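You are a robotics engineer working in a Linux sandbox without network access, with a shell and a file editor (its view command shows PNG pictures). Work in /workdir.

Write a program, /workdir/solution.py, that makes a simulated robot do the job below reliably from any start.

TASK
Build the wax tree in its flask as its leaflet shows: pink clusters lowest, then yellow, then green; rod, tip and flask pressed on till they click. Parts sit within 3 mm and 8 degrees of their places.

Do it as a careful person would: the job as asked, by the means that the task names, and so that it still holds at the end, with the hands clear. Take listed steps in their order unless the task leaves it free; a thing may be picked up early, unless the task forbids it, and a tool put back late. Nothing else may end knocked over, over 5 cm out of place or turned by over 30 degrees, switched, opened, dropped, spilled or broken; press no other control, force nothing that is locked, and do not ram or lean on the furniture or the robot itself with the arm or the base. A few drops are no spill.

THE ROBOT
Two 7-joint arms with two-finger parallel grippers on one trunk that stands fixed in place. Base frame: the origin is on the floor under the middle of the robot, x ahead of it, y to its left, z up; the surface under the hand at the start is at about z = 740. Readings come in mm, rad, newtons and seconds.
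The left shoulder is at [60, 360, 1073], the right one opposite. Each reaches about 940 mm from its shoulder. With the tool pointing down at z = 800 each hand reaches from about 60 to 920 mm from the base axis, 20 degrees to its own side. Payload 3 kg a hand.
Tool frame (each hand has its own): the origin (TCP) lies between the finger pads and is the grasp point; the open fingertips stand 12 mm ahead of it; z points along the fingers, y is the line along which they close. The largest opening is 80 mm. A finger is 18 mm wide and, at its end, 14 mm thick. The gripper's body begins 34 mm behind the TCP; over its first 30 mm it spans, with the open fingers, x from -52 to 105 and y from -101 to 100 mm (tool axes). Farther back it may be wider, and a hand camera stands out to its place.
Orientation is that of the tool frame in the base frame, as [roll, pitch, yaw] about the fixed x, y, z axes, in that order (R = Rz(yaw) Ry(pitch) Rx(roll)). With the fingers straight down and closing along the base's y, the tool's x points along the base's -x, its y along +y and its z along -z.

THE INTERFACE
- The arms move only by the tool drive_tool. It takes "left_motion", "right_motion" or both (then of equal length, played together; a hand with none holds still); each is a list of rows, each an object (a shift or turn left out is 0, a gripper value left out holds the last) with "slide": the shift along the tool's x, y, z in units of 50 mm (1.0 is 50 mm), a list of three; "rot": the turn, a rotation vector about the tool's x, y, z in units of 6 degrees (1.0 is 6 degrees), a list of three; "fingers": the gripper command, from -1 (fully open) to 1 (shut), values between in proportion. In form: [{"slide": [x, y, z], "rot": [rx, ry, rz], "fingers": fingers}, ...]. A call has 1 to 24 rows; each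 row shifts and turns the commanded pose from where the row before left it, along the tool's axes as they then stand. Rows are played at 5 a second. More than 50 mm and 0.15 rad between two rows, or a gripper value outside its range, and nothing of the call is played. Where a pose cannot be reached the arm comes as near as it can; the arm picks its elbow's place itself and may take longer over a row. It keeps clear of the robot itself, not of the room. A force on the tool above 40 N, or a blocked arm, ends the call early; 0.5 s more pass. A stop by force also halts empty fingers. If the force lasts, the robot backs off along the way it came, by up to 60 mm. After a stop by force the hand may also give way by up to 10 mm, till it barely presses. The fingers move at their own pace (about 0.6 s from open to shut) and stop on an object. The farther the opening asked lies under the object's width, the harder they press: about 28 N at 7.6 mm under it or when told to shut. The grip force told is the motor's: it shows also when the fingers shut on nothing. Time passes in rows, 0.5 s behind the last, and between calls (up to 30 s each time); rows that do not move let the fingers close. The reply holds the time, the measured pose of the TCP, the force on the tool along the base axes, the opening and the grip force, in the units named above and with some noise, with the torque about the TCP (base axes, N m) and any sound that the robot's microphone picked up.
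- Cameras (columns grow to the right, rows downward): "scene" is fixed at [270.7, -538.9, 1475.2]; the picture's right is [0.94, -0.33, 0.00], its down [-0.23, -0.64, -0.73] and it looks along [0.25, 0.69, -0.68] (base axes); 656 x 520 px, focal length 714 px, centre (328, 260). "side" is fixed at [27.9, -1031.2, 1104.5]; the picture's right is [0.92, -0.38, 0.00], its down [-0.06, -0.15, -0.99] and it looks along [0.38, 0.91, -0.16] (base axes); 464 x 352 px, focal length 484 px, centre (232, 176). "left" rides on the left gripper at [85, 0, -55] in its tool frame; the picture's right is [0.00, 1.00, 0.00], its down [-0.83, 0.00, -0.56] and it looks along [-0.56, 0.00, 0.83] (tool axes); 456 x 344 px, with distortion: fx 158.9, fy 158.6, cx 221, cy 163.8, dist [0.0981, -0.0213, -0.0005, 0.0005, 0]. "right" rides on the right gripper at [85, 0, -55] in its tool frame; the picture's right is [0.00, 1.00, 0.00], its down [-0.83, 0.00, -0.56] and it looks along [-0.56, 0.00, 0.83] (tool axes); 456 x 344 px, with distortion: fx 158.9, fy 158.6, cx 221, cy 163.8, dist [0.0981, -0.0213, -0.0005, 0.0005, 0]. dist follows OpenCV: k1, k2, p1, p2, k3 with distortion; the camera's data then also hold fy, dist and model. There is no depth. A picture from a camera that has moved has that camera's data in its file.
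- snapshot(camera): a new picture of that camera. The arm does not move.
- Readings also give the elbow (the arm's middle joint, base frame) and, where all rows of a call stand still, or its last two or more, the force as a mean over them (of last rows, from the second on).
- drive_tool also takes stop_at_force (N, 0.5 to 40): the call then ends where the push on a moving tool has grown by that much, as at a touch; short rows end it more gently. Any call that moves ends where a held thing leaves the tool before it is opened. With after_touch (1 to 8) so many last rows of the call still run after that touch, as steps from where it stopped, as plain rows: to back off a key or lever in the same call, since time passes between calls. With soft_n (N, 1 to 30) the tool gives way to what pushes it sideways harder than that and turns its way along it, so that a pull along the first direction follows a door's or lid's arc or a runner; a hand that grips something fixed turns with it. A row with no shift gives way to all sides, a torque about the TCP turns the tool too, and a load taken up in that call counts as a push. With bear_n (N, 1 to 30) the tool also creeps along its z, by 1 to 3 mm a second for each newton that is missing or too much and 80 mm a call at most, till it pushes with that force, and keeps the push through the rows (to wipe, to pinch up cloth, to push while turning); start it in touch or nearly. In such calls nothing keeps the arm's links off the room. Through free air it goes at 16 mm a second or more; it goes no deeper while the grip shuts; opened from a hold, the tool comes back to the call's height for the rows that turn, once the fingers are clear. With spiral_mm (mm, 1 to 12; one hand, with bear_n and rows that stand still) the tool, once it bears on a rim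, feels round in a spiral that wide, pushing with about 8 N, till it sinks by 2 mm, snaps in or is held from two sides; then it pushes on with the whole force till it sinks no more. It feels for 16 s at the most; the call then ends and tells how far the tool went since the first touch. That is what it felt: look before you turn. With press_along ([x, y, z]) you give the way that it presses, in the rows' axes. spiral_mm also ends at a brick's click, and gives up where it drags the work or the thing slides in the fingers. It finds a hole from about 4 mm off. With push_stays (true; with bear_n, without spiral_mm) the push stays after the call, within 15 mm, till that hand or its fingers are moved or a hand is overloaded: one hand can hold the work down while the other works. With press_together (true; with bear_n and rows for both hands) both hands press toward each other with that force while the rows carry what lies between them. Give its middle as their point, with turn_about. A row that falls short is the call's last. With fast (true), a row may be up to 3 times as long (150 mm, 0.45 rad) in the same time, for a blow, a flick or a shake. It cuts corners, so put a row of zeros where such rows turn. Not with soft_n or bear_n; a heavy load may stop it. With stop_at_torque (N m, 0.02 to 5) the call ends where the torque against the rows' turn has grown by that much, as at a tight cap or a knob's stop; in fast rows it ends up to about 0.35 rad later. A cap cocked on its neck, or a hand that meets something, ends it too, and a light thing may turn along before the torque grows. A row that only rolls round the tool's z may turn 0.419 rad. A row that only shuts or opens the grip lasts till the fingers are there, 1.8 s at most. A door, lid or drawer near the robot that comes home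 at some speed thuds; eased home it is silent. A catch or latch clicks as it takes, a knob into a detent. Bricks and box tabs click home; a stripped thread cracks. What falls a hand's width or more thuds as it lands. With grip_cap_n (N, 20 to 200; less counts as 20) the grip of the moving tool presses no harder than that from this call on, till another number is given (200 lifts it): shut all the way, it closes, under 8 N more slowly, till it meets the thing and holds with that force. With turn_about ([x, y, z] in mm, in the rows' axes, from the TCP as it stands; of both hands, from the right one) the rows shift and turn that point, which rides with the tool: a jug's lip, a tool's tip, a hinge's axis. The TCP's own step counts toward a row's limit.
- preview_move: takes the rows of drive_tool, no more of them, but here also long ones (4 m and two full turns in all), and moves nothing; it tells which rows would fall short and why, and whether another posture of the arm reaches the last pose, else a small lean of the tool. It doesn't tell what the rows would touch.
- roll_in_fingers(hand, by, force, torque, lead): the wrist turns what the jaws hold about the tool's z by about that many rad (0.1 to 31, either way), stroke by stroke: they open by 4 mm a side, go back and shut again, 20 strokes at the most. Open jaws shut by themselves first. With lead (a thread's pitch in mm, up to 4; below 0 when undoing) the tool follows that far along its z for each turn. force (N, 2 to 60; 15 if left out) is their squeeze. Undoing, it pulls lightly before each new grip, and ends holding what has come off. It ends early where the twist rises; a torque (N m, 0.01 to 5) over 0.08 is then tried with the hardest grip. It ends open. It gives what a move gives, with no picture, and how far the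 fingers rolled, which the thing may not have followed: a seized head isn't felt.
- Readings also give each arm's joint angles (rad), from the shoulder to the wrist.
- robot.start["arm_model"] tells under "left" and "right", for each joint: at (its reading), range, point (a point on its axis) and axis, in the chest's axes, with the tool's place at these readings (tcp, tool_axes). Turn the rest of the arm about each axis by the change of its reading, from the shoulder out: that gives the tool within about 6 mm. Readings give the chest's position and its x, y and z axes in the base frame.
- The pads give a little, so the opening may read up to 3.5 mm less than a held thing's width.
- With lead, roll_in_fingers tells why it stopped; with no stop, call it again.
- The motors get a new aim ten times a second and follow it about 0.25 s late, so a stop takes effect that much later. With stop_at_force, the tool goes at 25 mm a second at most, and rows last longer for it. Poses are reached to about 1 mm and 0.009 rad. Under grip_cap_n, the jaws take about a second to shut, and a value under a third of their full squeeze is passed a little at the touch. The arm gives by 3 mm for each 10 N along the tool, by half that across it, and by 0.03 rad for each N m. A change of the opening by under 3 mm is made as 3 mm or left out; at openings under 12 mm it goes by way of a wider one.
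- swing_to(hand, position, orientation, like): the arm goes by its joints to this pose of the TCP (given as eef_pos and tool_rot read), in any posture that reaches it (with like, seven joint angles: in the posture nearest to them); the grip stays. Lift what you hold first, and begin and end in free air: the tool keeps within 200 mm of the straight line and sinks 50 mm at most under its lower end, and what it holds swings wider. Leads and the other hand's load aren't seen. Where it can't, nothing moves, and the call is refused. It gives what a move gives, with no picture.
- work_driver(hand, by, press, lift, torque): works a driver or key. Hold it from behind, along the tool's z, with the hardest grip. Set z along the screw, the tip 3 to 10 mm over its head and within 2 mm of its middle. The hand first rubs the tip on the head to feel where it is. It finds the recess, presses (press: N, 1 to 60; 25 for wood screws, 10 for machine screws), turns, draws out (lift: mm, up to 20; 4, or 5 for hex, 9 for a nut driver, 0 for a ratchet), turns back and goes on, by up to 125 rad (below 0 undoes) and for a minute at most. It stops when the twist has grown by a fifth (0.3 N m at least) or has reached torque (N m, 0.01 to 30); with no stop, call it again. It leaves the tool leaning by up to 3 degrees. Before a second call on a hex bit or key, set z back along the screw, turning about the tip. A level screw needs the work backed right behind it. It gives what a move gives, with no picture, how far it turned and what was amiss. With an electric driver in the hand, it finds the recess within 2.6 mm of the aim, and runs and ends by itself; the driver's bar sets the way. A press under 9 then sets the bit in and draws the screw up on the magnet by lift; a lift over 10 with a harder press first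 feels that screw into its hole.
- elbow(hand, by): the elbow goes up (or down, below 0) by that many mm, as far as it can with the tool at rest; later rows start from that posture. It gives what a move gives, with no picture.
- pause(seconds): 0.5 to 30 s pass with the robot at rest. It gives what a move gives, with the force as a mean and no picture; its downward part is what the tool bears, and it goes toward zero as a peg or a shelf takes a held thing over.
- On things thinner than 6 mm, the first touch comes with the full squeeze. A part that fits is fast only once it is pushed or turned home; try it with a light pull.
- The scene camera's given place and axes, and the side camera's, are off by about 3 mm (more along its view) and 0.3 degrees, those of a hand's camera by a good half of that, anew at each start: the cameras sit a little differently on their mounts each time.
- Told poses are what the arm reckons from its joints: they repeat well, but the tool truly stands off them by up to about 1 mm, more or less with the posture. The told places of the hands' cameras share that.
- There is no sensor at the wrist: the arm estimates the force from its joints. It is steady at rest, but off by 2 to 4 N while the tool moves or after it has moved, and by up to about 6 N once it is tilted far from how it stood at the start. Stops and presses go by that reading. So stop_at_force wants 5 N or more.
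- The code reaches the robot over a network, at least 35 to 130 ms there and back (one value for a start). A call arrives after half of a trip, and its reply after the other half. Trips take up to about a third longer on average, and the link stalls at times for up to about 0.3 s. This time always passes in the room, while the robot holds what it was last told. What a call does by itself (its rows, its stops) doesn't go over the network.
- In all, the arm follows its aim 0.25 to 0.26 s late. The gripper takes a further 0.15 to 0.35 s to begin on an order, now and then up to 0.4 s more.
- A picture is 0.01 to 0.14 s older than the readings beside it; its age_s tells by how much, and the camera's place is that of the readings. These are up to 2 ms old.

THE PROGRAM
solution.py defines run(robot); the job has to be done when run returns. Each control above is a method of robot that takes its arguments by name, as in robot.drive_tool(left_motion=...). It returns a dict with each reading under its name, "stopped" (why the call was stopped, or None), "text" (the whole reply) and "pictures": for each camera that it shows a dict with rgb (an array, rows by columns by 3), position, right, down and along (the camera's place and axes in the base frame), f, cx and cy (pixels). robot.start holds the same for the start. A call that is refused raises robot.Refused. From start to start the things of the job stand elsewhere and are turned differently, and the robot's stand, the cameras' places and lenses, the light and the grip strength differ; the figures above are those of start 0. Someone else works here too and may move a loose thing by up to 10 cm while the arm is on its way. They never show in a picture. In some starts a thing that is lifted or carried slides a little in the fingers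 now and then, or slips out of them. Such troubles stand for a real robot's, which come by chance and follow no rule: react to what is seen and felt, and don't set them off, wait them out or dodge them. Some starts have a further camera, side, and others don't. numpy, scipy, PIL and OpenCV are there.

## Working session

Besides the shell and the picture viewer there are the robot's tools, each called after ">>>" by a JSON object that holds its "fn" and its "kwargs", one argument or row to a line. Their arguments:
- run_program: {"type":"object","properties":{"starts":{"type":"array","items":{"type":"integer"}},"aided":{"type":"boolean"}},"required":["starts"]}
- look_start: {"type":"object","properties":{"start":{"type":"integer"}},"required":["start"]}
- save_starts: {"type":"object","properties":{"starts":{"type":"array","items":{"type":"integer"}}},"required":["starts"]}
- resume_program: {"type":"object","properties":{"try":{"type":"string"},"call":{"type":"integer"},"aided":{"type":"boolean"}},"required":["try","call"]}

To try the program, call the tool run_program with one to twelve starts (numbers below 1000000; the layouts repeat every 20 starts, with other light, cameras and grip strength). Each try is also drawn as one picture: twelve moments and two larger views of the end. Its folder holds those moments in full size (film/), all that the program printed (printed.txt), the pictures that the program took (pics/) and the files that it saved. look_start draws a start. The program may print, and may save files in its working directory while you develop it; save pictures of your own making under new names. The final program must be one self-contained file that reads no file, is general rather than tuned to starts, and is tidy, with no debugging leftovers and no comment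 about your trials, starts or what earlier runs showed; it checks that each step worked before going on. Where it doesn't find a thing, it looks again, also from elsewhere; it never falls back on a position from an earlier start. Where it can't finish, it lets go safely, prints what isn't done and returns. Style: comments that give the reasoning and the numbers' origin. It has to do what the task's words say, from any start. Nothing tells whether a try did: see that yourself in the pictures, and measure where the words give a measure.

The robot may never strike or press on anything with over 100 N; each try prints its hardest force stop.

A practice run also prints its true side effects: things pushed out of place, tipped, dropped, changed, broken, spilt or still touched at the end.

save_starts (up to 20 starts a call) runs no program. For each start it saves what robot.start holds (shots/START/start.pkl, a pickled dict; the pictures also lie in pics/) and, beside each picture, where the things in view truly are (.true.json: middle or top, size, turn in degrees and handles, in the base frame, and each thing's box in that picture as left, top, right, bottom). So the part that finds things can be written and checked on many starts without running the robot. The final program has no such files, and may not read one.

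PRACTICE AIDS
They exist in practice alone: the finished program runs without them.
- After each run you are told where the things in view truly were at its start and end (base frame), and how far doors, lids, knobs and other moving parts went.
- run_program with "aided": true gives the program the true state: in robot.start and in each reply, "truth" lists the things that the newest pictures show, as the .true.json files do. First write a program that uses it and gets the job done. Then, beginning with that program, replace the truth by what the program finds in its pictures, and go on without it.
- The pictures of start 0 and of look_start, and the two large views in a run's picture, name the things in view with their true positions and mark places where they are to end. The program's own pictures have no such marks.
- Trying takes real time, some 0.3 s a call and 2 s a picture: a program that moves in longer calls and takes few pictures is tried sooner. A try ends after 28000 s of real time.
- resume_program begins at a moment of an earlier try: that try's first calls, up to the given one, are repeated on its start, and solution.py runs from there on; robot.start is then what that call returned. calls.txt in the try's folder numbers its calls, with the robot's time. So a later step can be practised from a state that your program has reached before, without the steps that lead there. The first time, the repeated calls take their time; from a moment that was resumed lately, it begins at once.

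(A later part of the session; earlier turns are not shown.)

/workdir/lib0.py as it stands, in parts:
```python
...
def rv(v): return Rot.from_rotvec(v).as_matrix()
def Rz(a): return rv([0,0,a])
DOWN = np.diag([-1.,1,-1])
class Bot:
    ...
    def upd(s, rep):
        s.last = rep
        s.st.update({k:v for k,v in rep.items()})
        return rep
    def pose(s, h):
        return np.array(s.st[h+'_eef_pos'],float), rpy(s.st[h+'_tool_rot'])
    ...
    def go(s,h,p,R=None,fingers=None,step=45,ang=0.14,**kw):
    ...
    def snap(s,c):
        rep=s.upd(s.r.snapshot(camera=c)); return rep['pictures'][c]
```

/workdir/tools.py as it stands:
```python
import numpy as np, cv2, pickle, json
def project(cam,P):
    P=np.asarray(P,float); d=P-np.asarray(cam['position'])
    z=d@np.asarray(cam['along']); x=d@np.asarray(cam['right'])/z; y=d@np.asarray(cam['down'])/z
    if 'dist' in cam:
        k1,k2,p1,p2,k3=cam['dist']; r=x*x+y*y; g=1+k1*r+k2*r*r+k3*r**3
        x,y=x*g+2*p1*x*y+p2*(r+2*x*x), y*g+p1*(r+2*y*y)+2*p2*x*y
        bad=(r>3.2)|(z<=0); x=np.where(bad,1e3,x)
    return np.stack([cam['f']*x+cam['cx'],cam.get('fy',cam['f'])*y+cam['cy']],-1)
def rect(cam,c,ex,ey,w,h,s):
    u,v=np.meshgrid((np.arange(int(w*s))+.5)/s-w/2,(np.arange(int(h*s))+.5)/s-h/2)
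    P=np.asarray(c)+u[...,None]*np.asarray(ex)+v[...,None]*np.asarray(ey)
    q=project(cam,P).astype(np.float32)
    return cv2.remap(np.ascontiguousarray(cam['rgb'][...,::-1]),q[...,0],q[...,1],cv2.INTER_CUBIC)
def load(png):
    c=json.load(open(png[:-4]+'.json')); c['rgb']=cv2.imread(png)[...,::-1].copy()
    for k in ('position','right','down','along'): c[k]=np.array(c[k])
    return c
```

View /workdir/v/leaf0.png

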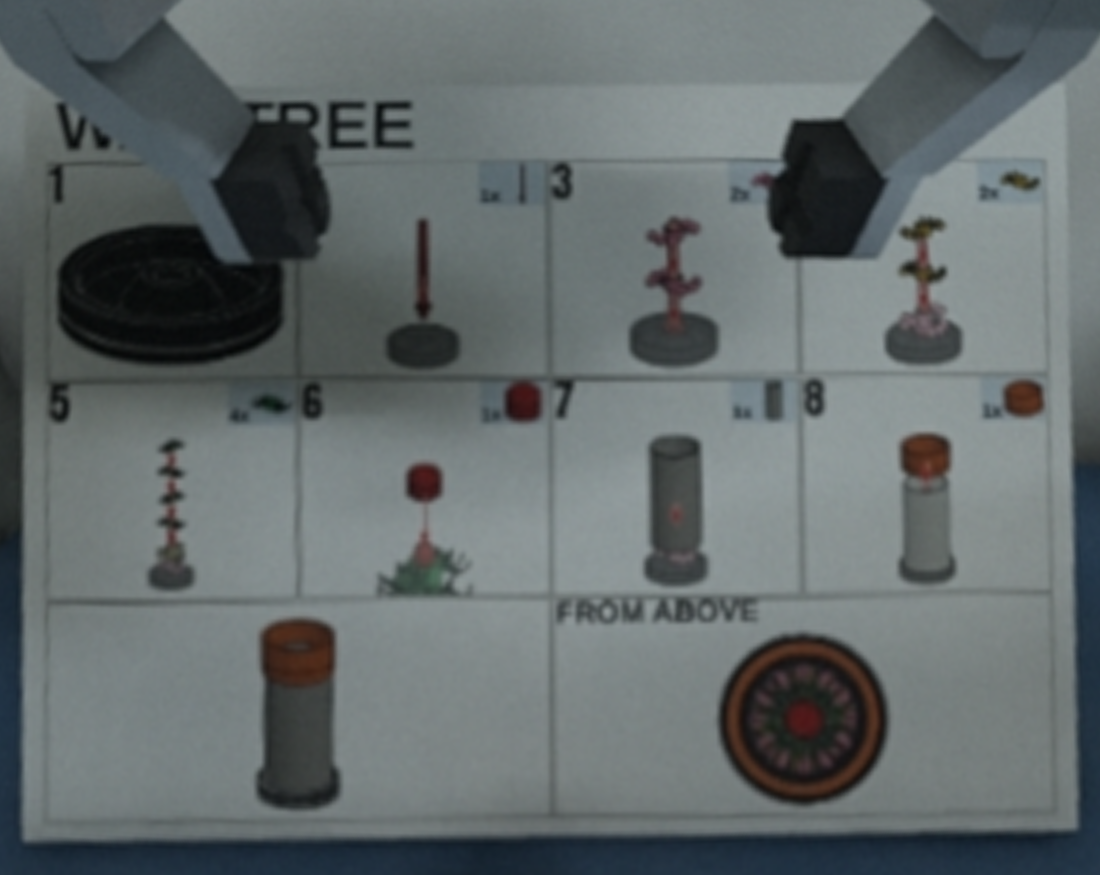

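```bash
cd /workdir; cat lib0.py > solution.py; cat >> solution.py <<'EOF'
def run(robot):
    b=Bot(robot)
    T=robot.start['truth']; print(type(T)); 
    if isinstance(T,dict): T=T['things']
    def get(n): return [t for t in T if t['name']==n]
    rep=b.go('right',[450,-350,1050],DOWN)
    out={}
    def look(name,tgt,yaw,tilt,dist,off=0):
        # tilt: lean of the optical axis from straight down
        R=Rz(yaw)@rv([0,-np.radians(tilt-34+off),0])@DOWN
        d=Rz(yaw)@np.array([np.sin(np.radians(tilt)),0,-np.cos(np.radians(tilt))])
        cam=np.array(tgt)-d*dist
        p=cam-R@np.array([85,0,-55.])
        q,_=b.pose('left')
        b.go('left',[q[0],q[1],max(q[2],900)]); b.go('left',[p[0],p[1],max(p[2],900)],R); b.go('left',p,R)
        out.setdefault(name,[]).append((b.snap('left'),np.array(tgt)))
    for n in ('bead cluster','disc cluster','earring cluster','wax tip','sprue base','flask sleeve'):
        t=max(get(n),key=lambda t:t['centre'][1]); c=np.array(t['centre'])
        print(t)
        h=t['foot_top_z'][1]; c[2]=h
        look(n,c,0,0,80,off=25)
        look(n,c,0,45,105,off=-5)
    t=get('sprue rod')[0]; c=np.array(t['centre'])
    look('rod',c+[0,0,56],0,0,80,off=25)
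    look('rod',c+[0,0,20],-1.2,60,130,off=-5)
    t=get('casting flask')[0]; c=np.array(t['centre'])
    look('flask',c,-0.5,35,160,off=0)
    b.go('left',[500,250,1000],DOWN); rep=b.upd(robot.snapshot(camera='left'))
    T=rep['truth']
    if isinstance(T,dict): T=T['things']
    L=get('wax tree leaflet'); print(L)
    L=L[0]
    yaw=np.radians(L['yaw']+90); a=np.radians(61.5)
    c=np.array(L['centre'])+Rz(yaw)@np.array([-24,0,0])
    up=Rz(yaw)@np.array([np.cos(a),0,np.sin(a)]); side=Rz(yaw)@np.array([0,1,0.]); n=Rz(yaw)@np.array([-np.sin(a),0,np.cos(a)])
    R=Rz(yaw)@rv([0,-np.radians(58),0])@DOWN
    out['plane']=(c,side,up,n)
    for name,u,v in [('p2',50,75),('p3',-50,75),('p4',-150,75),('p5',150,-10),('p6',50,-10),('above',-100,-95)]:
        for du,dv in [(0,0),(3.3,4.2),(-2.9,8.1)]:
            cam=c+side*(u+du)+up*(v-20+dv)+n*88
            b.go('left',cam-R@np.array([85,0,-55.]),R)
            out.setdefault(name,[]).append((b.snap('left'),c+side*u+up*v))
    pickle.dump(out,open('look.pkl','wb'))
EOF
```

```text
(no output)
```

>>> {"fn": "run_program", "kwargs": {
  "starts": [5],
  "aided": true
}}

```text
start 5: the program crashed; ended at 67 s after 63 calls; force stops 1, the hardest at 59 N; side effects: none; picture: runs/004_start5/film.png
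truly, at the start (base frame, mm): sprue base middle [491.0, 181.0, 748.0], turned 155.0 degrees; bead cluster middle [451.0, 297.0, 746.0], turned -86.0 degrees; bead cluster middle [502.0, 516.0, 746.0], turned -168.0 degrees; disc cluster middle [642.0, 328.0, 746.0], turned -126.0 degrees; disc cluster middle [578.0, 24.0, 746.0], turned 143.0 degrees; earring cluster middle [593.0, 258.0, 746.0], turned 18.0 degrees; earring cluster middle [666.0, 175.0, 746.0], turned 47.0 degrees; earring cluster middle [394.0, 157.0, 746.0], turned -30.0 degrees; earring cluster middle [556.0, 325.0, 746.0], turned -177.0 degrees; flask sleeve middle [344.0, 307.0, 757.0], turned 153.0 degrees; sprue rod middle [605.0, 120.0, 805.0], turned -90.0 degrees; wax tip middle [573.0, 176.0, 747.0], turned -119.0 degrees; casting flask middle [415.0, -13.0, 770.0], turned 76.0 degrees; hatch panel middle [590.0, -163.0, 786.0], turned 180.0 degrees; barrel panel middle [590.0, -205.0, 786.0], turned 0.0 degrees; barrel panel middle [590.0, -243.0, 786.0], turned 0.0 degrees
truly, at the end (base frame, mm): sprue base middle [491.0, 181.0, 748.0], turned 155.0 degrees; bead cluster middle [451.0, 297.0, 746.0], turned -86.0 degrees; bead cluster middle [502.0, 516.0, 746.0], turned -168.0 degrees; disc cluster middle [642.0, 328.0, 746.0], turned -126.0 degrees; disc cluster middle [578.0, 24.0, 746.0], turned 143.0 degrees; earring cluster middle [593.0, 258.0, 746.0], turned 18.0 degrees; earring cluster middle [666.0, 175.0, 746.0], turned 47.0 degrees; earring cluster middle [394.0, 157.0, 746.0], turned -30.0 degrees; earring cluster middle [556.0, 325.0, 746.0], turned -177.0 degrees; flask sleeve middle [344.0, 307.0, 757.0], turned 153.0 degrees; sprue rod middle [618.0, 119.0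, 806.0], turned -90.0 degrees; wax tip middle [573.0, 176.0, 747.0], turned -119.0 degrees; casting flask middle [415.0, -13.0, 770.0], turned 76.0 degrees; barrel cage middle [540.0, -380.0, 816.0], turned -90.0 degrees; shaft spacer middle [425.0, -298.0, 751.0], turned -90.0 degrees; contact ring middle [415.0, -354.0, 746.0], turned -90.0 degrees
9] F [-0.6, 0.8, 0.8] w 80.0 t 38.1 []
left go [566.2 180.2 900. ] err [-0.1  0.4 -0.5] [ 0.   -0.23  0.11] F [0.3, 1.0, -1.0] w 80.0 t 39.5 []
left go [507. 181. 900.] err [-0.8 -0.3  0.1] [-0.09 -0.07 -0.22] F [-1.5, 0.5, 0.7] w 80.0 t 40.6 []
left go [507.  181.  784.4] err [-0.7 -0.4  0.1] [ 0.49  0.27 -0.27] F [-2.3, -0.2, 0.5] w 80.0 t 41.8 []
{'name': 'flask sleeve', 'centre': [344.0, 307.0, 757.0], 'size': [65.0, 65.0, 34.0], 'yaw': 153.0, 'tilt': 0, 'foot_top_z': [740.0, 774.0]}
left go [506.3 180.6 900. ] err [ 0.7  0.8 -0.1] [-0.   -0.06  0.11] F [-1.3, 0.2, -1.1] w 80.0 t 43.2 []
left go [419.3 307.  900. ] err [-0.5 -0.3 -0.1] [-0.43 -0.18  0.45] F [0.8, 1.5, 0.5] w 80.0 t 44.6 []
left go [419.3 307.  786.4] err [-0.9  1.2 -0.4] [ 0.32  0.28 -0.03] F [0.1, 1.8, 0.6] w 80.0 t 45.9 []
left go [418.4 308.2 900. ] err [ 0.8 -0.1 -0.2] [-0.06 -0.29  0.01] F [-0.7, 2.8, -0.7] w 80.0 t 47.2 []
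left go [360. 307. 900.] err [0.5 0.1 0.8] [-0.09  0.1  -0.1 ] F [0.4, 1.3, -1.2] w 80.0 t 50.4 []
left go [360.  307.  802.4] err [-0.6  0.9 -0.5] [-0.09  0.1  -0.1 ] F [-0.7, -0.1, -1.2] w 80.0 t 51.6 []
left go [359.4 307.9 900. ] err [-0.2 -1.2 -0.3] [0. 0. 0.] F [-0.1, 1.6, -0.8] w 80.0 t 53.0 []
left go [680.3 120.  900. ] err [ 0.1  0.2 -0.1] [0.2  0.22 0.06] F [-0.7, 0.5, 0.0] w 80.0 t 55.4 []
left go [680.3 120.  873.4] err [0.6 0.1 0.3] [ 0.03 -0.    0.09] F [-0.2, 3.0, 0.9] w 80.0 t 56.2 []
left go [680.9 120.1 900. ] err [-1.  -0.6 -0.4] [ 0.11  0.   -0.02] F [0.5, -0.1, -0.4] w 80.0 t 57.2 []
left go [600.1 132.6 900. ] err [1.  0.4 0. ] [-0.29 -0.43 -0.03] F [-2.2, 1.0, 0.5] w 80.0 t 59.9 []
left go [600.1 132.6 869.1] err [-0.6  0.2 -1. ] [-0.15  0.32  0.  ] F [-2.2, 0.9, 1.1] w 80.0 t 60.7 []
left go [599.5 132.8 900. ] err [-0.3 -0.7  0.4] [ 0.11  0.04 -0.06] F [0.8, 0.7, -0.6] w 80.0 t 61.7 []
left go [409.9 -10.2 900. ] err [ 0.3  0.9 -0.8] [ 0.14 -0.18  0.49] F [-0.9, -0.1, 0.1] w 80.0 t 63.6 []
left go [409.9 -10.2 847.6] err [-0.5 -0.1  0. ] [ 0.02  0.22 -0.44] F [-0.4, 3.3, 0.1] w 80.0 t 64.6 []
left go [ 500  250 1000] err [0.2 0.4 0.2] [-0.09 -0.29 -0.21] F [-1.1, 1.1, -0.1] w 80.0 t 67.0 []
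[]
Traceback (most recent call last):
  File "solution.py", line 67, in run
    L=L[0]
      ~^^^
IndexError: list index out of range
```

```bash
cd /workdir; grep -n -B2 -A2 STOP runs/004_start5/printed.txt; head -3 runs/004_start5/printed.txt; ls runs/004_start5/pics | grep left.png; python3 -c "
import cv2,glob,numpy as np
f=sorted(glob.glob('runs/004_start5/pics/*left.png'))[1:]
ims=[cv2.imread(x) for x in f]
while len(ims)%3: ims.append(ims[0]*0)
cv2.imwrite('v/a.png',np.vstack([np.hstack(ims[i:i+3]) for i in range(0,9,3)]))
cv2.imwrite('v/b.png',np.vstack([np.hstack(ims[i:i+3]) for i in range(9,len(ims),3)]))
"
```

```text
28-left go [648.7 175.3 900. ] err [-0.3  0.1 -0.6] [ 0.   -0.11  0.  ] F [0.4, 1.4, -1.3] w 80.0 t 32.3 []
29-left go [589. 176. 900.] err [-0.   0.6  0.6] [-0.2  -0.19  0.18] F [0.8, 2.4, 1.6] w 80.0 t 33.3 []
30:STOP stopped in row 3 (left hand): the force on the tool passed its limit at 59 N (the readings are from after the stop); the commanded pose is now the measured one
31-left go [589.  176.  783.4] err [ 0.7 -0.2 40.5] [-0.2   0.1   0.07] F [-0.2, 0.0, -0.4] w 80.0 t 34.6 []
32-{'name': 'sprue base', 'centre': [491.0, 181.0, 748.0], 'size': [73.0, 73.0, 16.0], 'yaw': 155.0, 'tilt': 0, 'foot_top_z': [740.0, 756.0]}
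<class 'list'>
right go [ 450 -350 1050] err [ 0.6  0.5 -0.5] [0.02 0.   0.03] F [0.8, -1.3, 1.9] w 80.0 t 3.1 []
{'name': 'bead cluster', 'centre': [502.0, 516.0, 746.0], 'size': [46.0, 30.0, 11.0], 'yaw': -168.0, 'tilt': 0, 'foot_top_z': [740.0, 751.0]}
000_left.png
006_left.png
011_left.png
015_left.png
020_left.png
025_left.png
029_left.png
034_left.png
039_left.png
043_left.png
048_left.png
053_left.png
058_left.png
063_left.png
068_left.png
072_left.png
075_left.png
```

View /workdir/v/a.png

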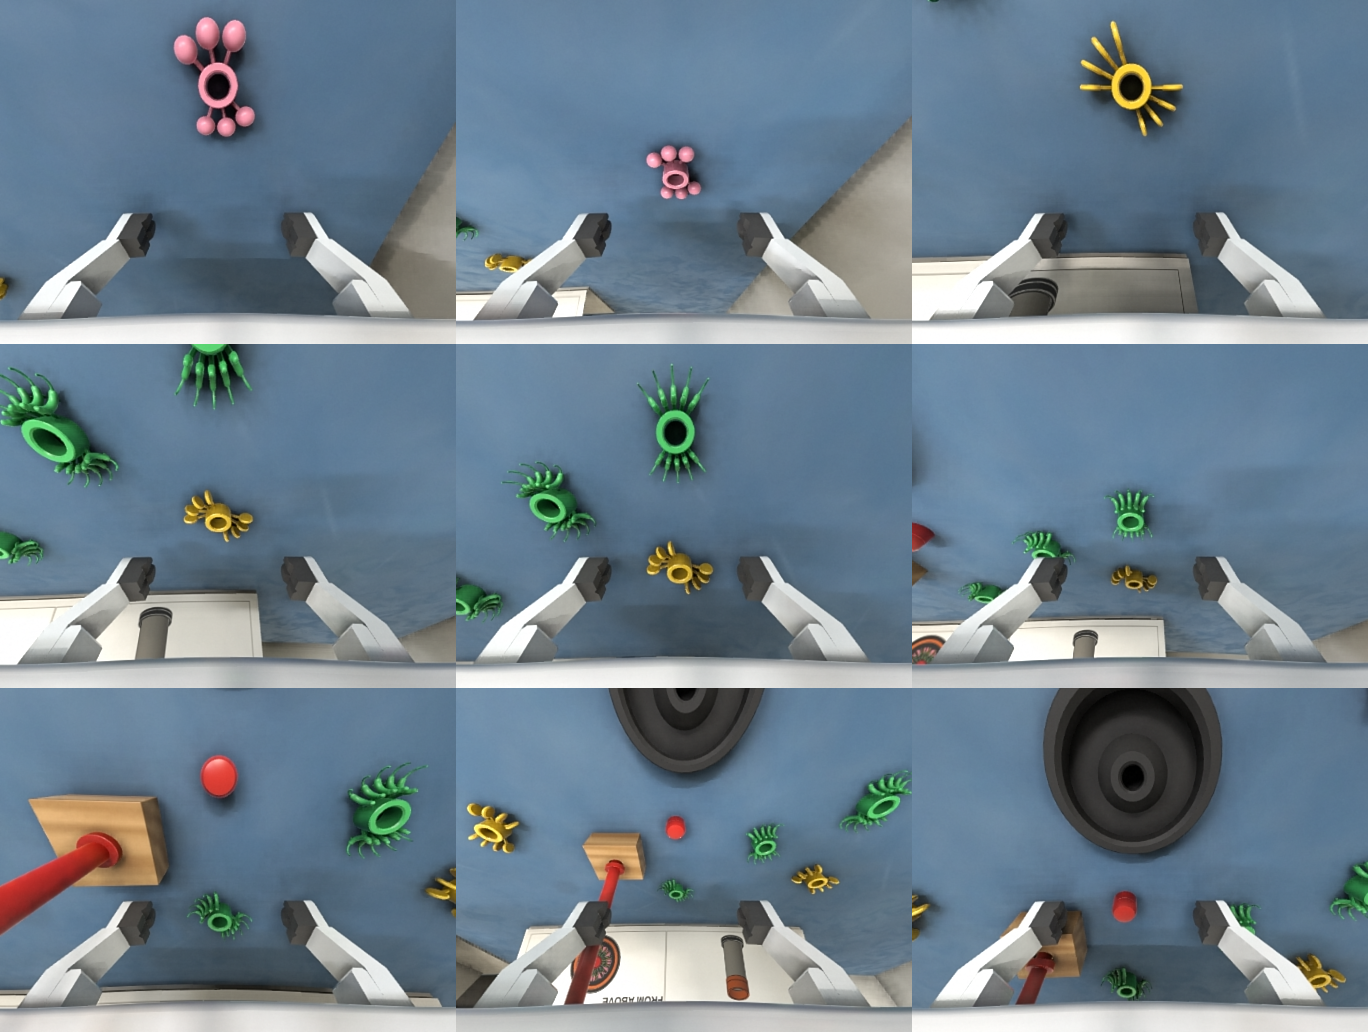

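View /workdir/v/b.png

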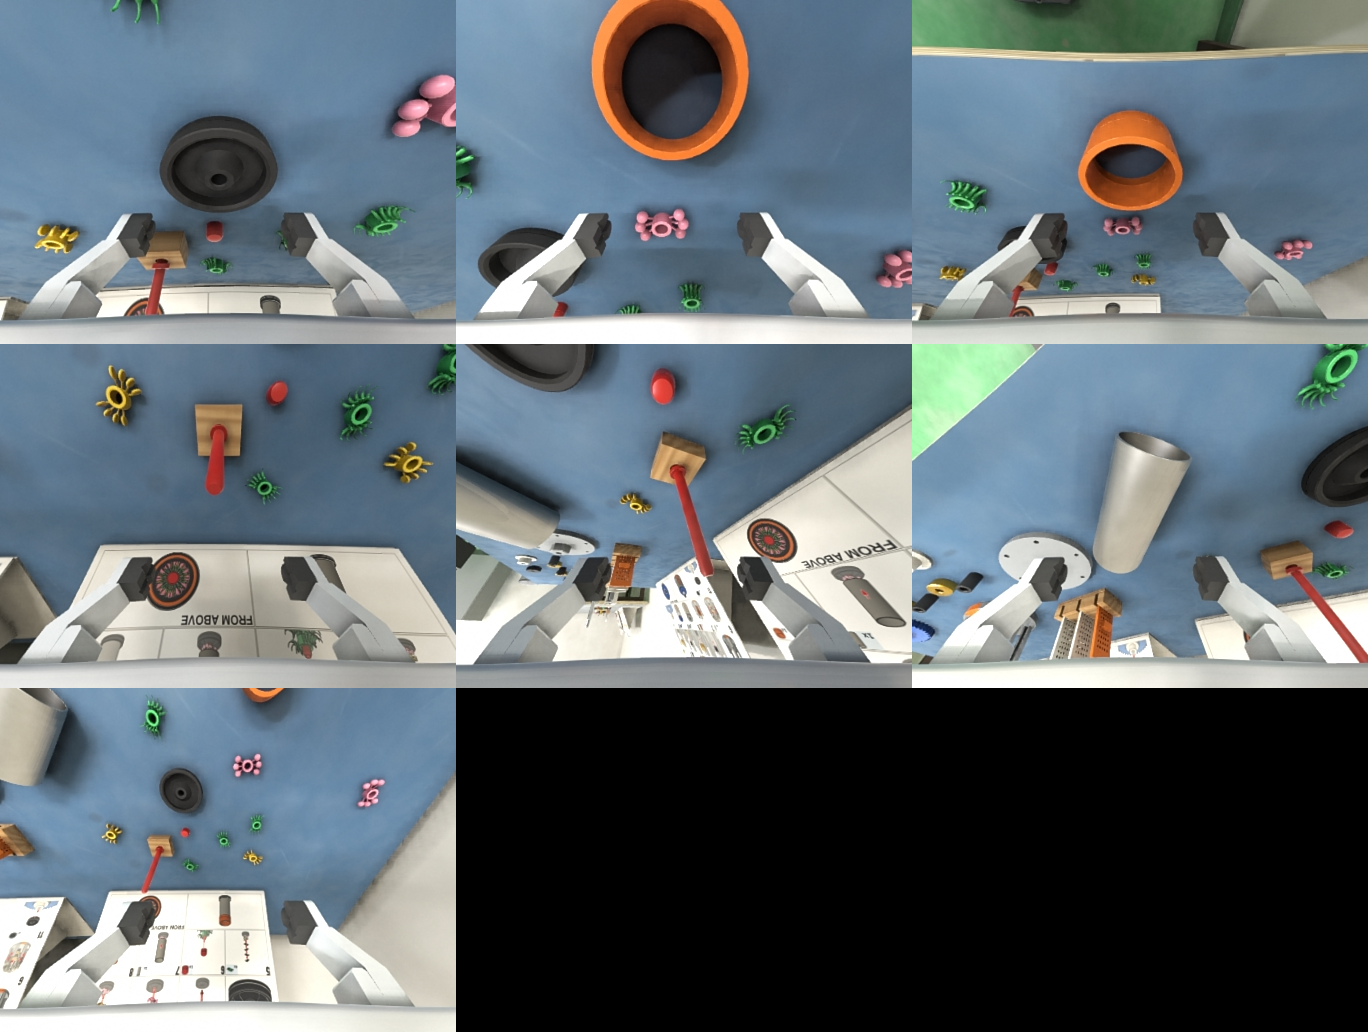

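```bash
cd /workdir; cat >> tools.py <<'EOF'
def ray(cam,uv):
    uv=np.asarray(uv,float); K=np.array([[cam['f'],0,cam['cx']],[0,cam.get('fy',cam['f']),cam['cy']],[0,0,1]])
    n=cv2.undistortPointsIter(uv.reshape(-1,1,2),K,np.asarray(cam.get('dist',[0]*5),float),None,None,(3,50,1e-9)).reshape(-1,2)
    d=n[:,:1]*cam['right']+n[:,1:]*cam['down']+cam['along']
    return d.reshape(uv.shape[:-1]+(3,))
def onz(cam,uv,z):
    d=ray(cam,uv); return cam['position']+d*((z-cam['position'][2])/d[...,2:])
EOF
python3 -c "
from tools import *
c=load('runs/004_start5/pics/075_left.png')
print(onz(c,[[108,203],[265,203]],742))
ims=[]
for n,p,z in [('006',(502,516),751),('015',(642,328),751),('025',(556,325),752),('034',(573,176),755),('043',(491,181),756),('053',(344,307),774)]:
    c=load(f'runs/004_start5/pics/{n}_left.png')
    im=rect(c,[*p,z],[1,0,0],[0,-1,0],80,80,5.5)
    for k in range(-4,5):
        cv2.line(im,(int(220+k*55),0),(int(220+k*55),8),(255,255,255),1); cv2.line(im,(0,int(220+k*55)),(8,int(220+k*55)),(255,255,255),1)
    cv2.drawMarker(im,(220,220),(0,255,255),cv2.MARKER_CROSS,10)
    ims.append(im)
cv2.imwrite('v/a.png',np.vstack([np.hstack(ims[:3]),np.hstack(ims[3:])]))
"
```

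```text
[[758.52848045 -60.52160907 742.        ]
 [765.02938922 373.86664366 742.        ]]
```

View /workdir/v/a.png

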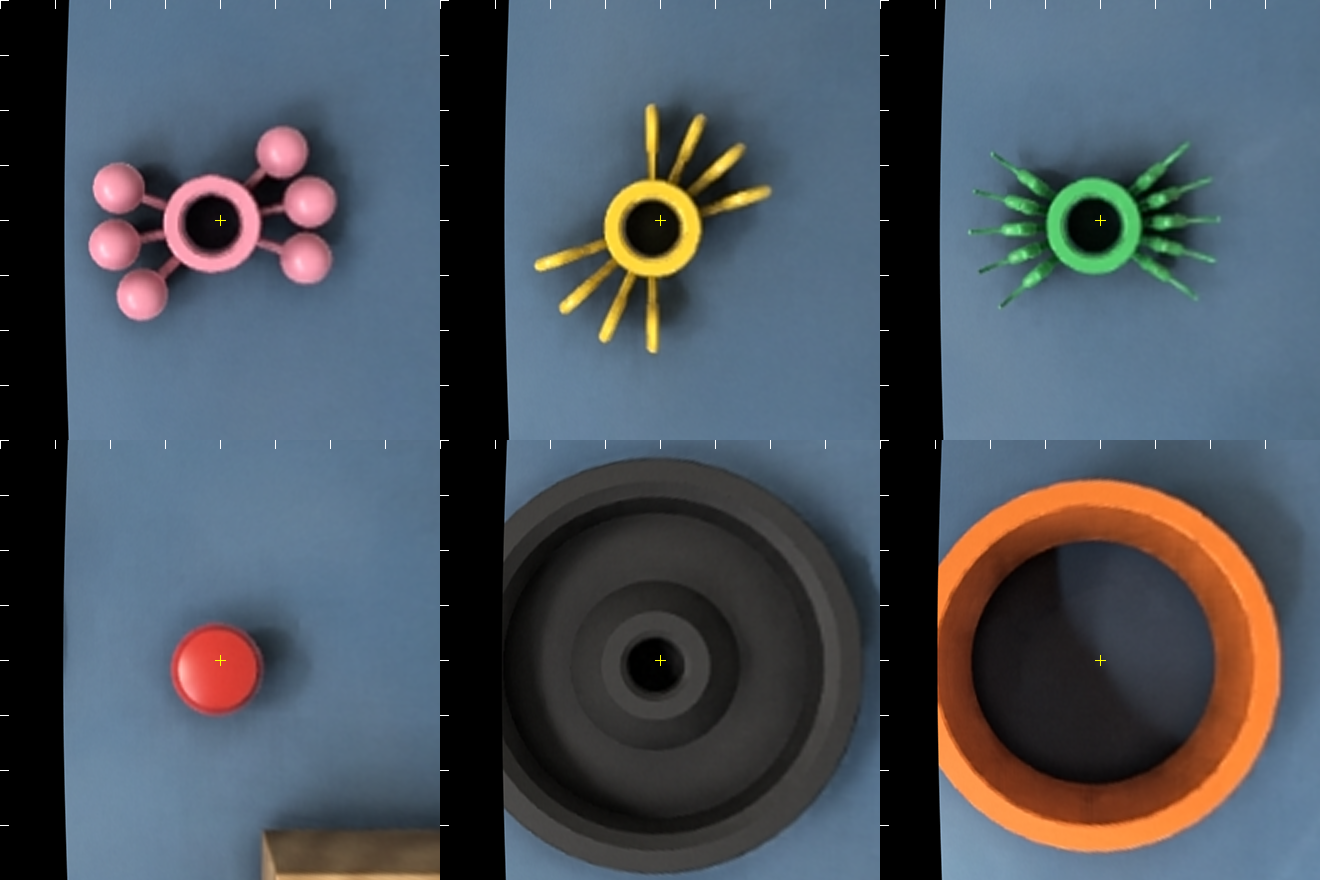

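```bash
cd /workdir; cat lib0.py > solution.py; cat >> solution.py <<'EOF'
def run(robot):
    b=Bot(robot)
    rep=b.go('right',[450,-350,1050],DOWN)
    out={}
    yaw=np.radians(-0.9); a=np.radians(61.5)
    c=np.array([828,160,876.])
    up=Rz(yaw)@np.array([np.cos(a),0,np.sin(a)]); side=Rz(yaw)@np.array([0,1,0.]); n=Rz(yaw)@np.array([-np.sin(a),0,np.cos(a)])
    R=Rz(yaw)@rv([0,-np.radians(58),0])@DOWN
    b.go('left',[700,250,1030],R)
    out['plane']=(c,side,up,n)
    for name,u,v in [('p2',50,75),('p3',-50,75),('p4',-150,75),('p5',150,-10),('p6',50,-10),('above',-100,-95)]:
        for du,dv in [(0,0),(3.3,4.2),(-2.9,8.1),(9,2),(-8,3)]:
            cam=c+side*(u+du)+up*(v-15+dv)+n*86
            if name=='above':
                R=Rz(yaw)@rv([0,-np.radians(50),0])@DOWN; cam=cam+n*8
            b.go('left',cam-R@np.array([85,0,-55.]),R,stop_at_force=8) if name=='above' else b.go('left',cam-R@np.array([85,0,-55.]),R)
            out.setdefault(name,[]).append((b.snap('left'),c+side*u+up*v))
    pickle.dump(out,open('look.pkl','wb'))
EOF
```

```text
(no output)
```

>>> {"fn": "run_program", "kwargs": {
  "starts": [5]
}}

```text
start 5: the program ran to its end; ended at 50 s after 62 calls; force stops 0; side effects: none; picture: runs/005_start5/film.png
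truly, at the start (base frame, mm): sprue base middle [491.0, 181.0, 748.0], turned 155.0 degrees; bead cluster middle [451.0, 297.0, 746.0], turned -86.0 degrees; bead cluster middle [502.0, 516.0, 746.0], turned -168.0 degrees; disc cluster middle [642.0, 328.0, 746.0], turned -126.0 degrees; disc cluster middle [578.0, 24.0, 746.0], turned 143.0 degrees; earring cluster middle [593.0, 258.0, 746.0], turned 18.0 degrees; earring cluster middle [666.0, 175.0, 746.0], turned 47.0 degrees; earring cluster middle [394.0, 157.0, 746.0], turned -30.0 degrees; earring cluster middle [556.0, 325.0, 746.0], turned -177.0 degrees; flask sleeve middle [344.0, 307.0, 757.0], turned 153.0 degrees; sprue rod middle [605.0, 120.0, 805.0], turned -90.0 degrees; wax tip middle [573.0, 176.0, 747.0], turned -119.0 degrees; casting flask middle [415.0, -13.0, 770.0], turned 76.0 degrees; hatch panel middle [590.0, -163.0, 786.0], turned 180.0 degrees; barrel panel middle [590.0, -205.0, 786.0], turned 0.0 degrees; barrel panel middle [590.0, -243.0, 786.0], turned 0.0 degrees
truly, at the end (base frame, mm): sprue base middle [491.0, 181.0, 748.0], turned 155.0 degrees; disc cluster middle [578.0, 24.0, 746.0], turned 143.0 degrees; earring cluster middle [666.0, 175.0, 746.0], turned 47.0 degrees; flask sleeve middle [344.0, 307.0, 757.0], turned 153.0 degrees; sprue rod middle [605.0, 120.0, 805.0], turned -90.0 degrees; wax tip middle [573.0, 176.0, 747.0], turned -119.0 degrees; casting flask middle [415.0, -13.0, 770.0], turned 76.0 degrees; wax tree leaflet middle [853.0, 159.0, 873.0], turned -91.0 degrees; barrel cage middle [540.0, -380.0, 816.0], turned -90.0 degrees; hatch panel middle [590.0, -163.0, 786.0], turned 180.0 degrees; shaft spacer middle [425.0, -298.0, 751.0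], turned -90.0 degrees; contact ring middle [415.0, -354.0, 746.0], turned -90.0 degrees; barrel panel middle [590.0, -243.0, 786.0], turned 0.0 degrees; bearing bush middle [358.0, -325.0, 748.0], turned -90.0 degrees; barrel panel middle [590.0, -205.0, 786.0], turned 0.0 degrees; barrel panel middle [590.0, -517.0, 786.0], turned 0.0 degrees
-0.1  0.5  0.5] [-0.01  0.02 -0.01] F [-0.7, 0.0, -0.1] w 80.0 t 14.6 []
left go [ 875.8  106.3 1019.8] err [-0.3 -0.3 -0. ] [-0.01  0.02 -0.01] F [0.7, 0.6, 1.6] w 80.0 t 15.6 []
left go [ 873.   118.3 1014.5] err [-0.3 -0.3 -0.3] [-0.02 -0.1  -0.14] F [0.4, 0.3, 0.7] w 80.0 t 16.6 []
left go [ 873.3  101.3 1015.3] err [-0.1  0.8  0.2] [ 0.05 -0.1   0.08] F [0.6, 1.3, 0.1] w 80.0 t 17.8 []
left go [ 870.4    9.3 1012.7] err [ 0.6 -0.  -0.7] [0.05 0.02 0.2 ] F [-1.3, 1.7, -0.4] w 80.0 t 19.1 []
left go [ 872.4   12.6 1016.4] err [ 0.1 -0.6  0.5] [ 0.05 -0.1  -0.43] F [-1.5, 2.2, -0.8] w 80.0 t 20.1 []
left go [ 874.2    6.4 1019.8] err [-0.1  0.5  0.1] [ 0.05 -0.1   0.08] F [-2.6, 1.1, -0.7] w 80.0 t 21.1 []
left go [ 871.5   18.3 1014.5] err [-0.3  0.   0.1] [0.11 0.3  0.18] F [1.0, -0.2, -1.1] w 80.0 t 22.3 []
left go [ 871.7    1.3 1015.3] err [ 0.1 -0.1 -0. ] [ 0.01 -0.21  0.14] F [0.5, 0.1, -0.1] w 80.0 t 24.1 []
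left go [834.5 309.9 938. ] err [ 1.6  1.2 -0.6] [-0.05  0.02 -0.36] F [-0.8, 2.5, 0.2] w 80.0 t 26.6 []
left go [836.6 313.2 941.7] err [-0.2 -1.3 -0.3] [-0.02  0.02  0.09] F [-0.6, 3.0, 0.7] w 80.0 t 28.3 []
left go [838.4 307.  945.1] err [-0.4 -0.5 -0.3] [0.05 0.02 0.08] F [-0.4, 3.7, 0.3] w 80.0 t 29.3 []
left go [835.6 318.9 939.8] err [ 0.4  0.5 -0.1] [-0.02  0.02  0.09] F [0.0, 1.6, 1.6] w 80.0 t 30.4 []
left go [835.8 301.9 940.6] err [-0.8 -0.3 -0.4] [-0.02  0.02  0.09] F [-0.5, 0.9, 0.2] w 80.0 t 31.4 []
left go [833.  209.9 938. ] err [0.8 0.5 0.3] [-0.05  0.02  0.04] F [0.0, -1.3, -0.1] w 80.0 t 32.8 []
left go [835.  213.2 941.7] err [-0.5 -0.2  0.5] [-0.05  0.02 -0.07] F [0.4, -1.7, -0.2] w 80.0 t 33.9 []
left go [836.8 207.  945.1] err [-0.7 -0.8 -0.7] [-0.05  0.02 -0.07] F [0.7, -0.2, -0.6] w 80.0 t 34.9 []
left go [834.1 218.9 939.8] err [ 0.6 -0.   0.8] [-0.11 -0.04 -0.17] F [0.8, -0.8, 1.2] w 80.0 t 35.9 []
left go [834.3 201.9 940.6] err [-0.5  1.3 -0.4] [-0.05 -0.04 -0.07] F [-0.5, 1.8, 0.6] w 80.0 t 36.8 []
left go [788.1  60.6 853.9] err [ 0.5 -0.2 -0.3] [-0.02 -0.08  0.28] F [0.9, 1.2, 1.3] w 80.0 t 44.5 []
left go [790.2  63.9 857.6] err [ 0.2 -1.1  0.6] [ 0.14  0.26 -0.12] F [0.7, 1.2, 0.5] w 80.0 t 45.5 []
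left go [791.9  57.7 861.1] err [ 0.1  0.3 -0.6] [-0.02 -0.08 -0.13] F [0.5, 1.4, 1.3] w 80.0 t 46.8 []
left go [789.2  69.6 855.7] err [-0.2  0.5  0.8] [-0.03 -0.19 -0.19] F [0.9, 0.5, -0.3] w 80.0 t 48.1 []
left go [789.4  52.6 856.6] err [-0.  -0.2 -0.8] [ 0.01 -0.08  0.31] F [-0.3, 0.3, 0.8] w 80.0 t 49.6 []
```

```bash
cd /workdir; cat > sr.py <<'EOF'
from tools import *
o=pickle.load(open('runs/005_start5/look.pkl','rb'))
c,side,up,n=o['plane']
res={}
for k in ['p2','p3','p4','p5','p6','above']:
    ims=[rect(cam,t,-side,-up,80,84,10).astype(np.float32) for cam,t in o[k]]
    ref=ims[0].mean(2); acc=[ims[0]]
    for im in ims[1:]:
        W=np.eye(2,3,dtype=np.float32)
        _,W=cv2.findTransformECC(ref,im.mean(2),W,cv2.MOTION_AFFINE,(3,100,1e-6),None,5)
        acc.append(cv2.warpAffine(im,W,ref.shape[::-1],flags=cv2.INTER_CUBIC|cv2.WARP_INVERSE_MAP,borderMode=cv2.BORDER_REPLICATE))
    m=np.mean(acc,0); m=m+1.2*(m-cv2.GaussianBlur(m,(0,0),4))
    m=np.clip(255*(np.clip(m,0,255)/np.percentile(m,90))**.75,0,255).astype(np.uint8)
    res[k]=m; cv2.imwrite(f'v/L_{k}.png',m)
cv2.imwrite('v/a.png',np.hstack([res[k][:,200:600] for k in ('p2','p3','p4','p5')]))
cv2.imwrite('v/b.png',np.hstack([res['p6'][:,150:650],res['above']]))
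EOF
python3 sr.py
```

```text
(no output)
```

View /workdir/v/a.png

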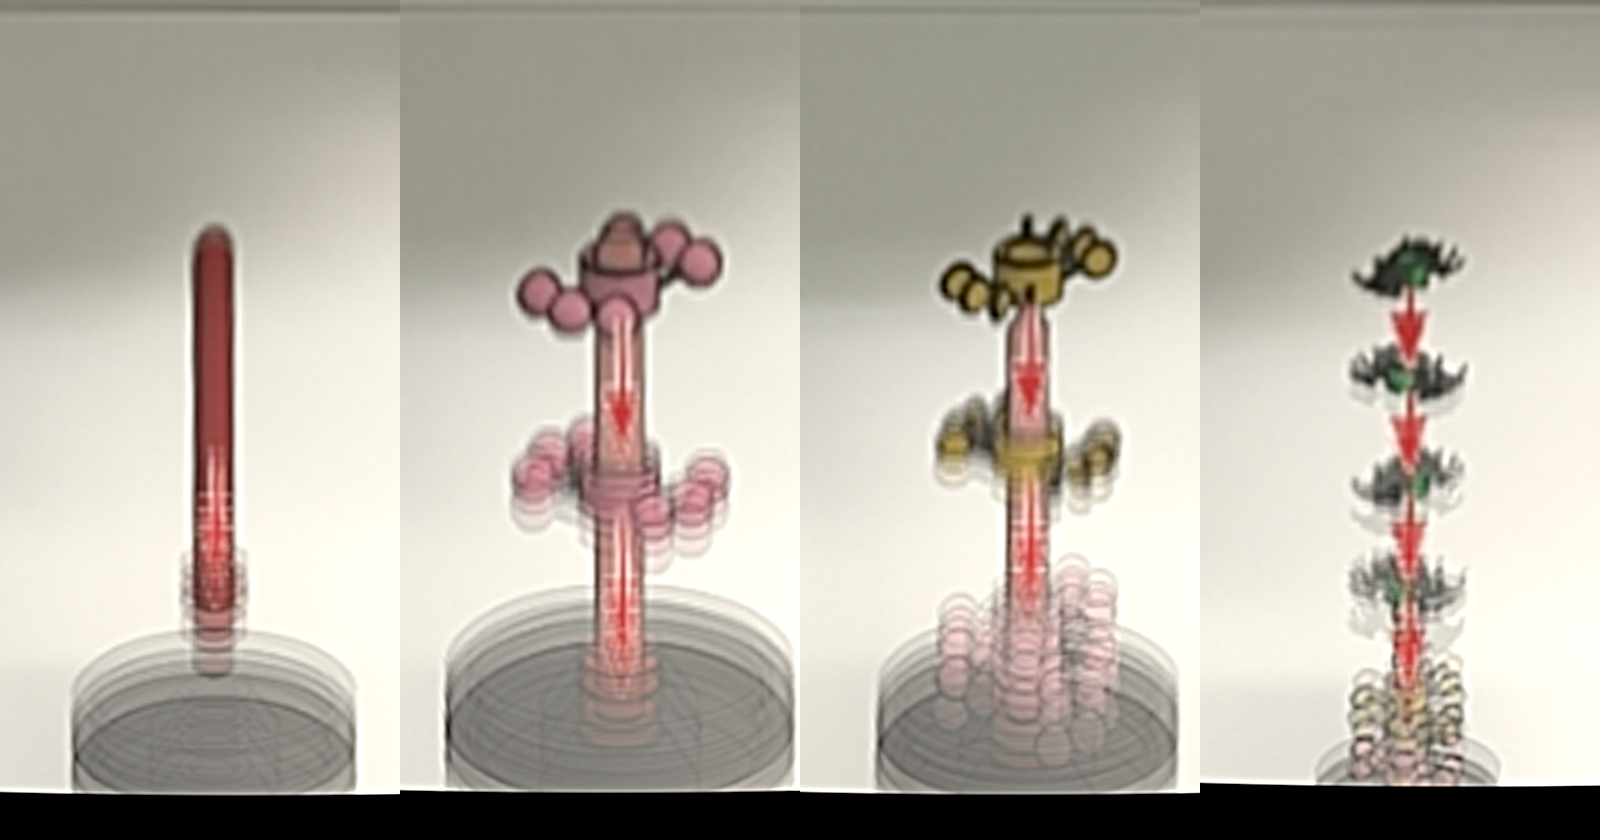

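View /workdir/v/b.png

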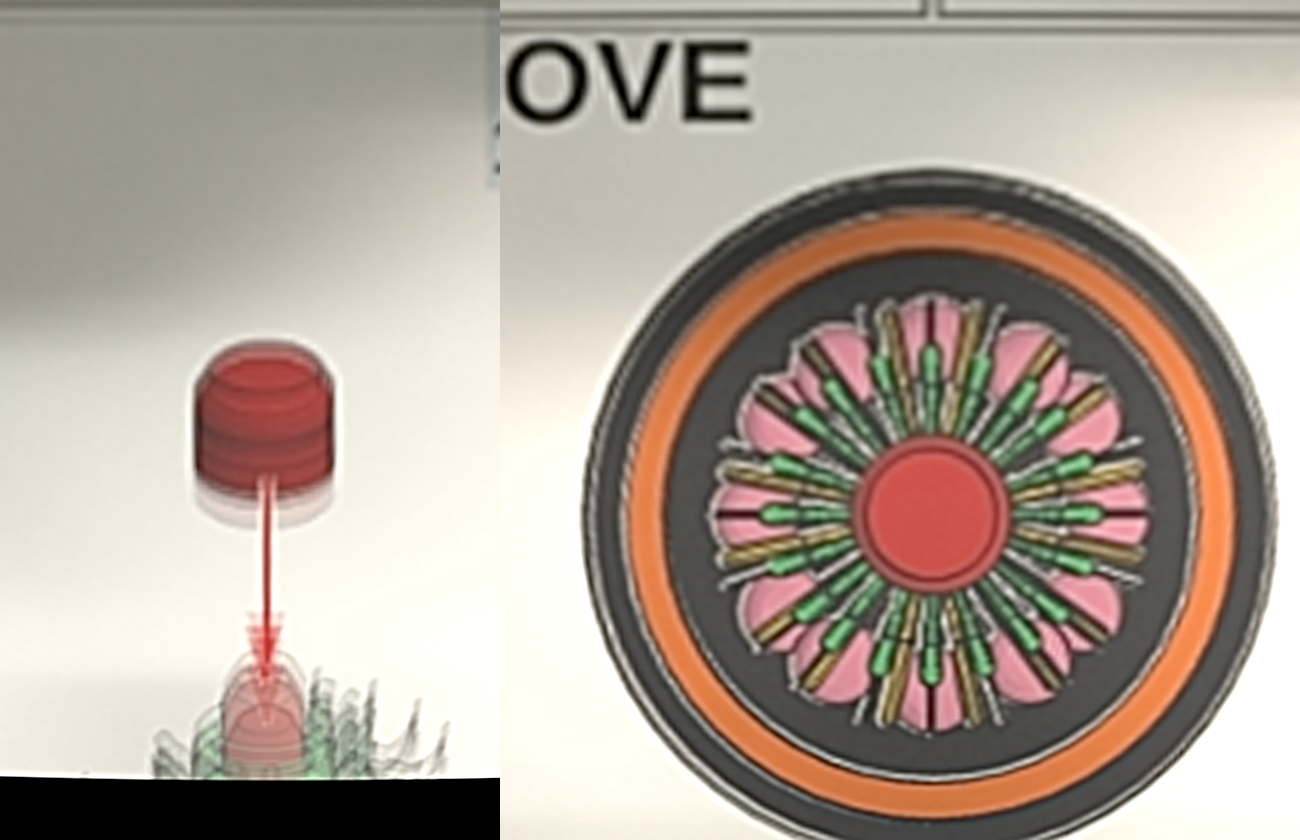

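```bash
cd /workdir
cat lib0.py > solution.py; cat >> solution.py <<'EOF'
def run(robot):
    b=Bot(robot)
    T=robot.start['truth']
    def get(n): return [t for t in T if t['name']==n]
    rod=np.array(get('sprue rod')[0]['centre']); base=np.array(get('sprue base')[0]['centre'])
    def tell(rep): print([l for l in rep['text'].split('\n') if not any(k in l for k in('chest','elbow','joint','right_'))])
    def truth(names):
        rep=b.upd(robot.snapshot(camera='scene'))
        for t in rep['truth']:
            if t['name'] in names: print('   T',t)
    # right hand as a side viewer
    R=Rz(np.radians(70))@rv([0,-np.radians(45),0])@DOWN
    b.go('right',[520,-60,1000],R)
    b.go('left',[rod[0],rod[1],1000],DOWN,fingers=0.0)
    b.go('left',[rod[0],rod[1],900],DOWN); b.snap('left')
    b.go('left',[rod[0],rod[1],843],DOWN); b.snap('left')
    tell(b.upd(robot.drive_tool(left_motion=[{'fingers':1}])))
    b.snap('left')
    for z in (846,850,860,890):
        b.go('left',[rod[0],rod[1],z],DOWN,step=10)
    truth(['sprue rod']); b.snap('left')
    b.go('left',[base[0],base[1],890],DOWN); b.snap('left')
    b.go('right',[455,60,860],R); b.snap('right')
    b.go('left',[base[0],base[1],858],DOWN); b.snap('left'); b.snap('right')
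    for i in range(3):
        p,_=b.pose('left')
        rep=b.go('left',[base[0],base[1],p[2]-25],DOWN,step=2,stop_at_force=[6,15,25][i]); tell(rep); truth(['sprue rod','sprue base'])
        if 'click' in rep['text']: break
    b.snap('left'); b.snap('right')
    tell(b.upd(robot.drive_tool(left_motion=[{'fingers':0}])))
    b.go('left',[base[0],base[1],920],DOWN); b.snap('left'); b.snap('right'); truth(['sprue rod','sprue base'])
EOF
```

```text
(no output)
```

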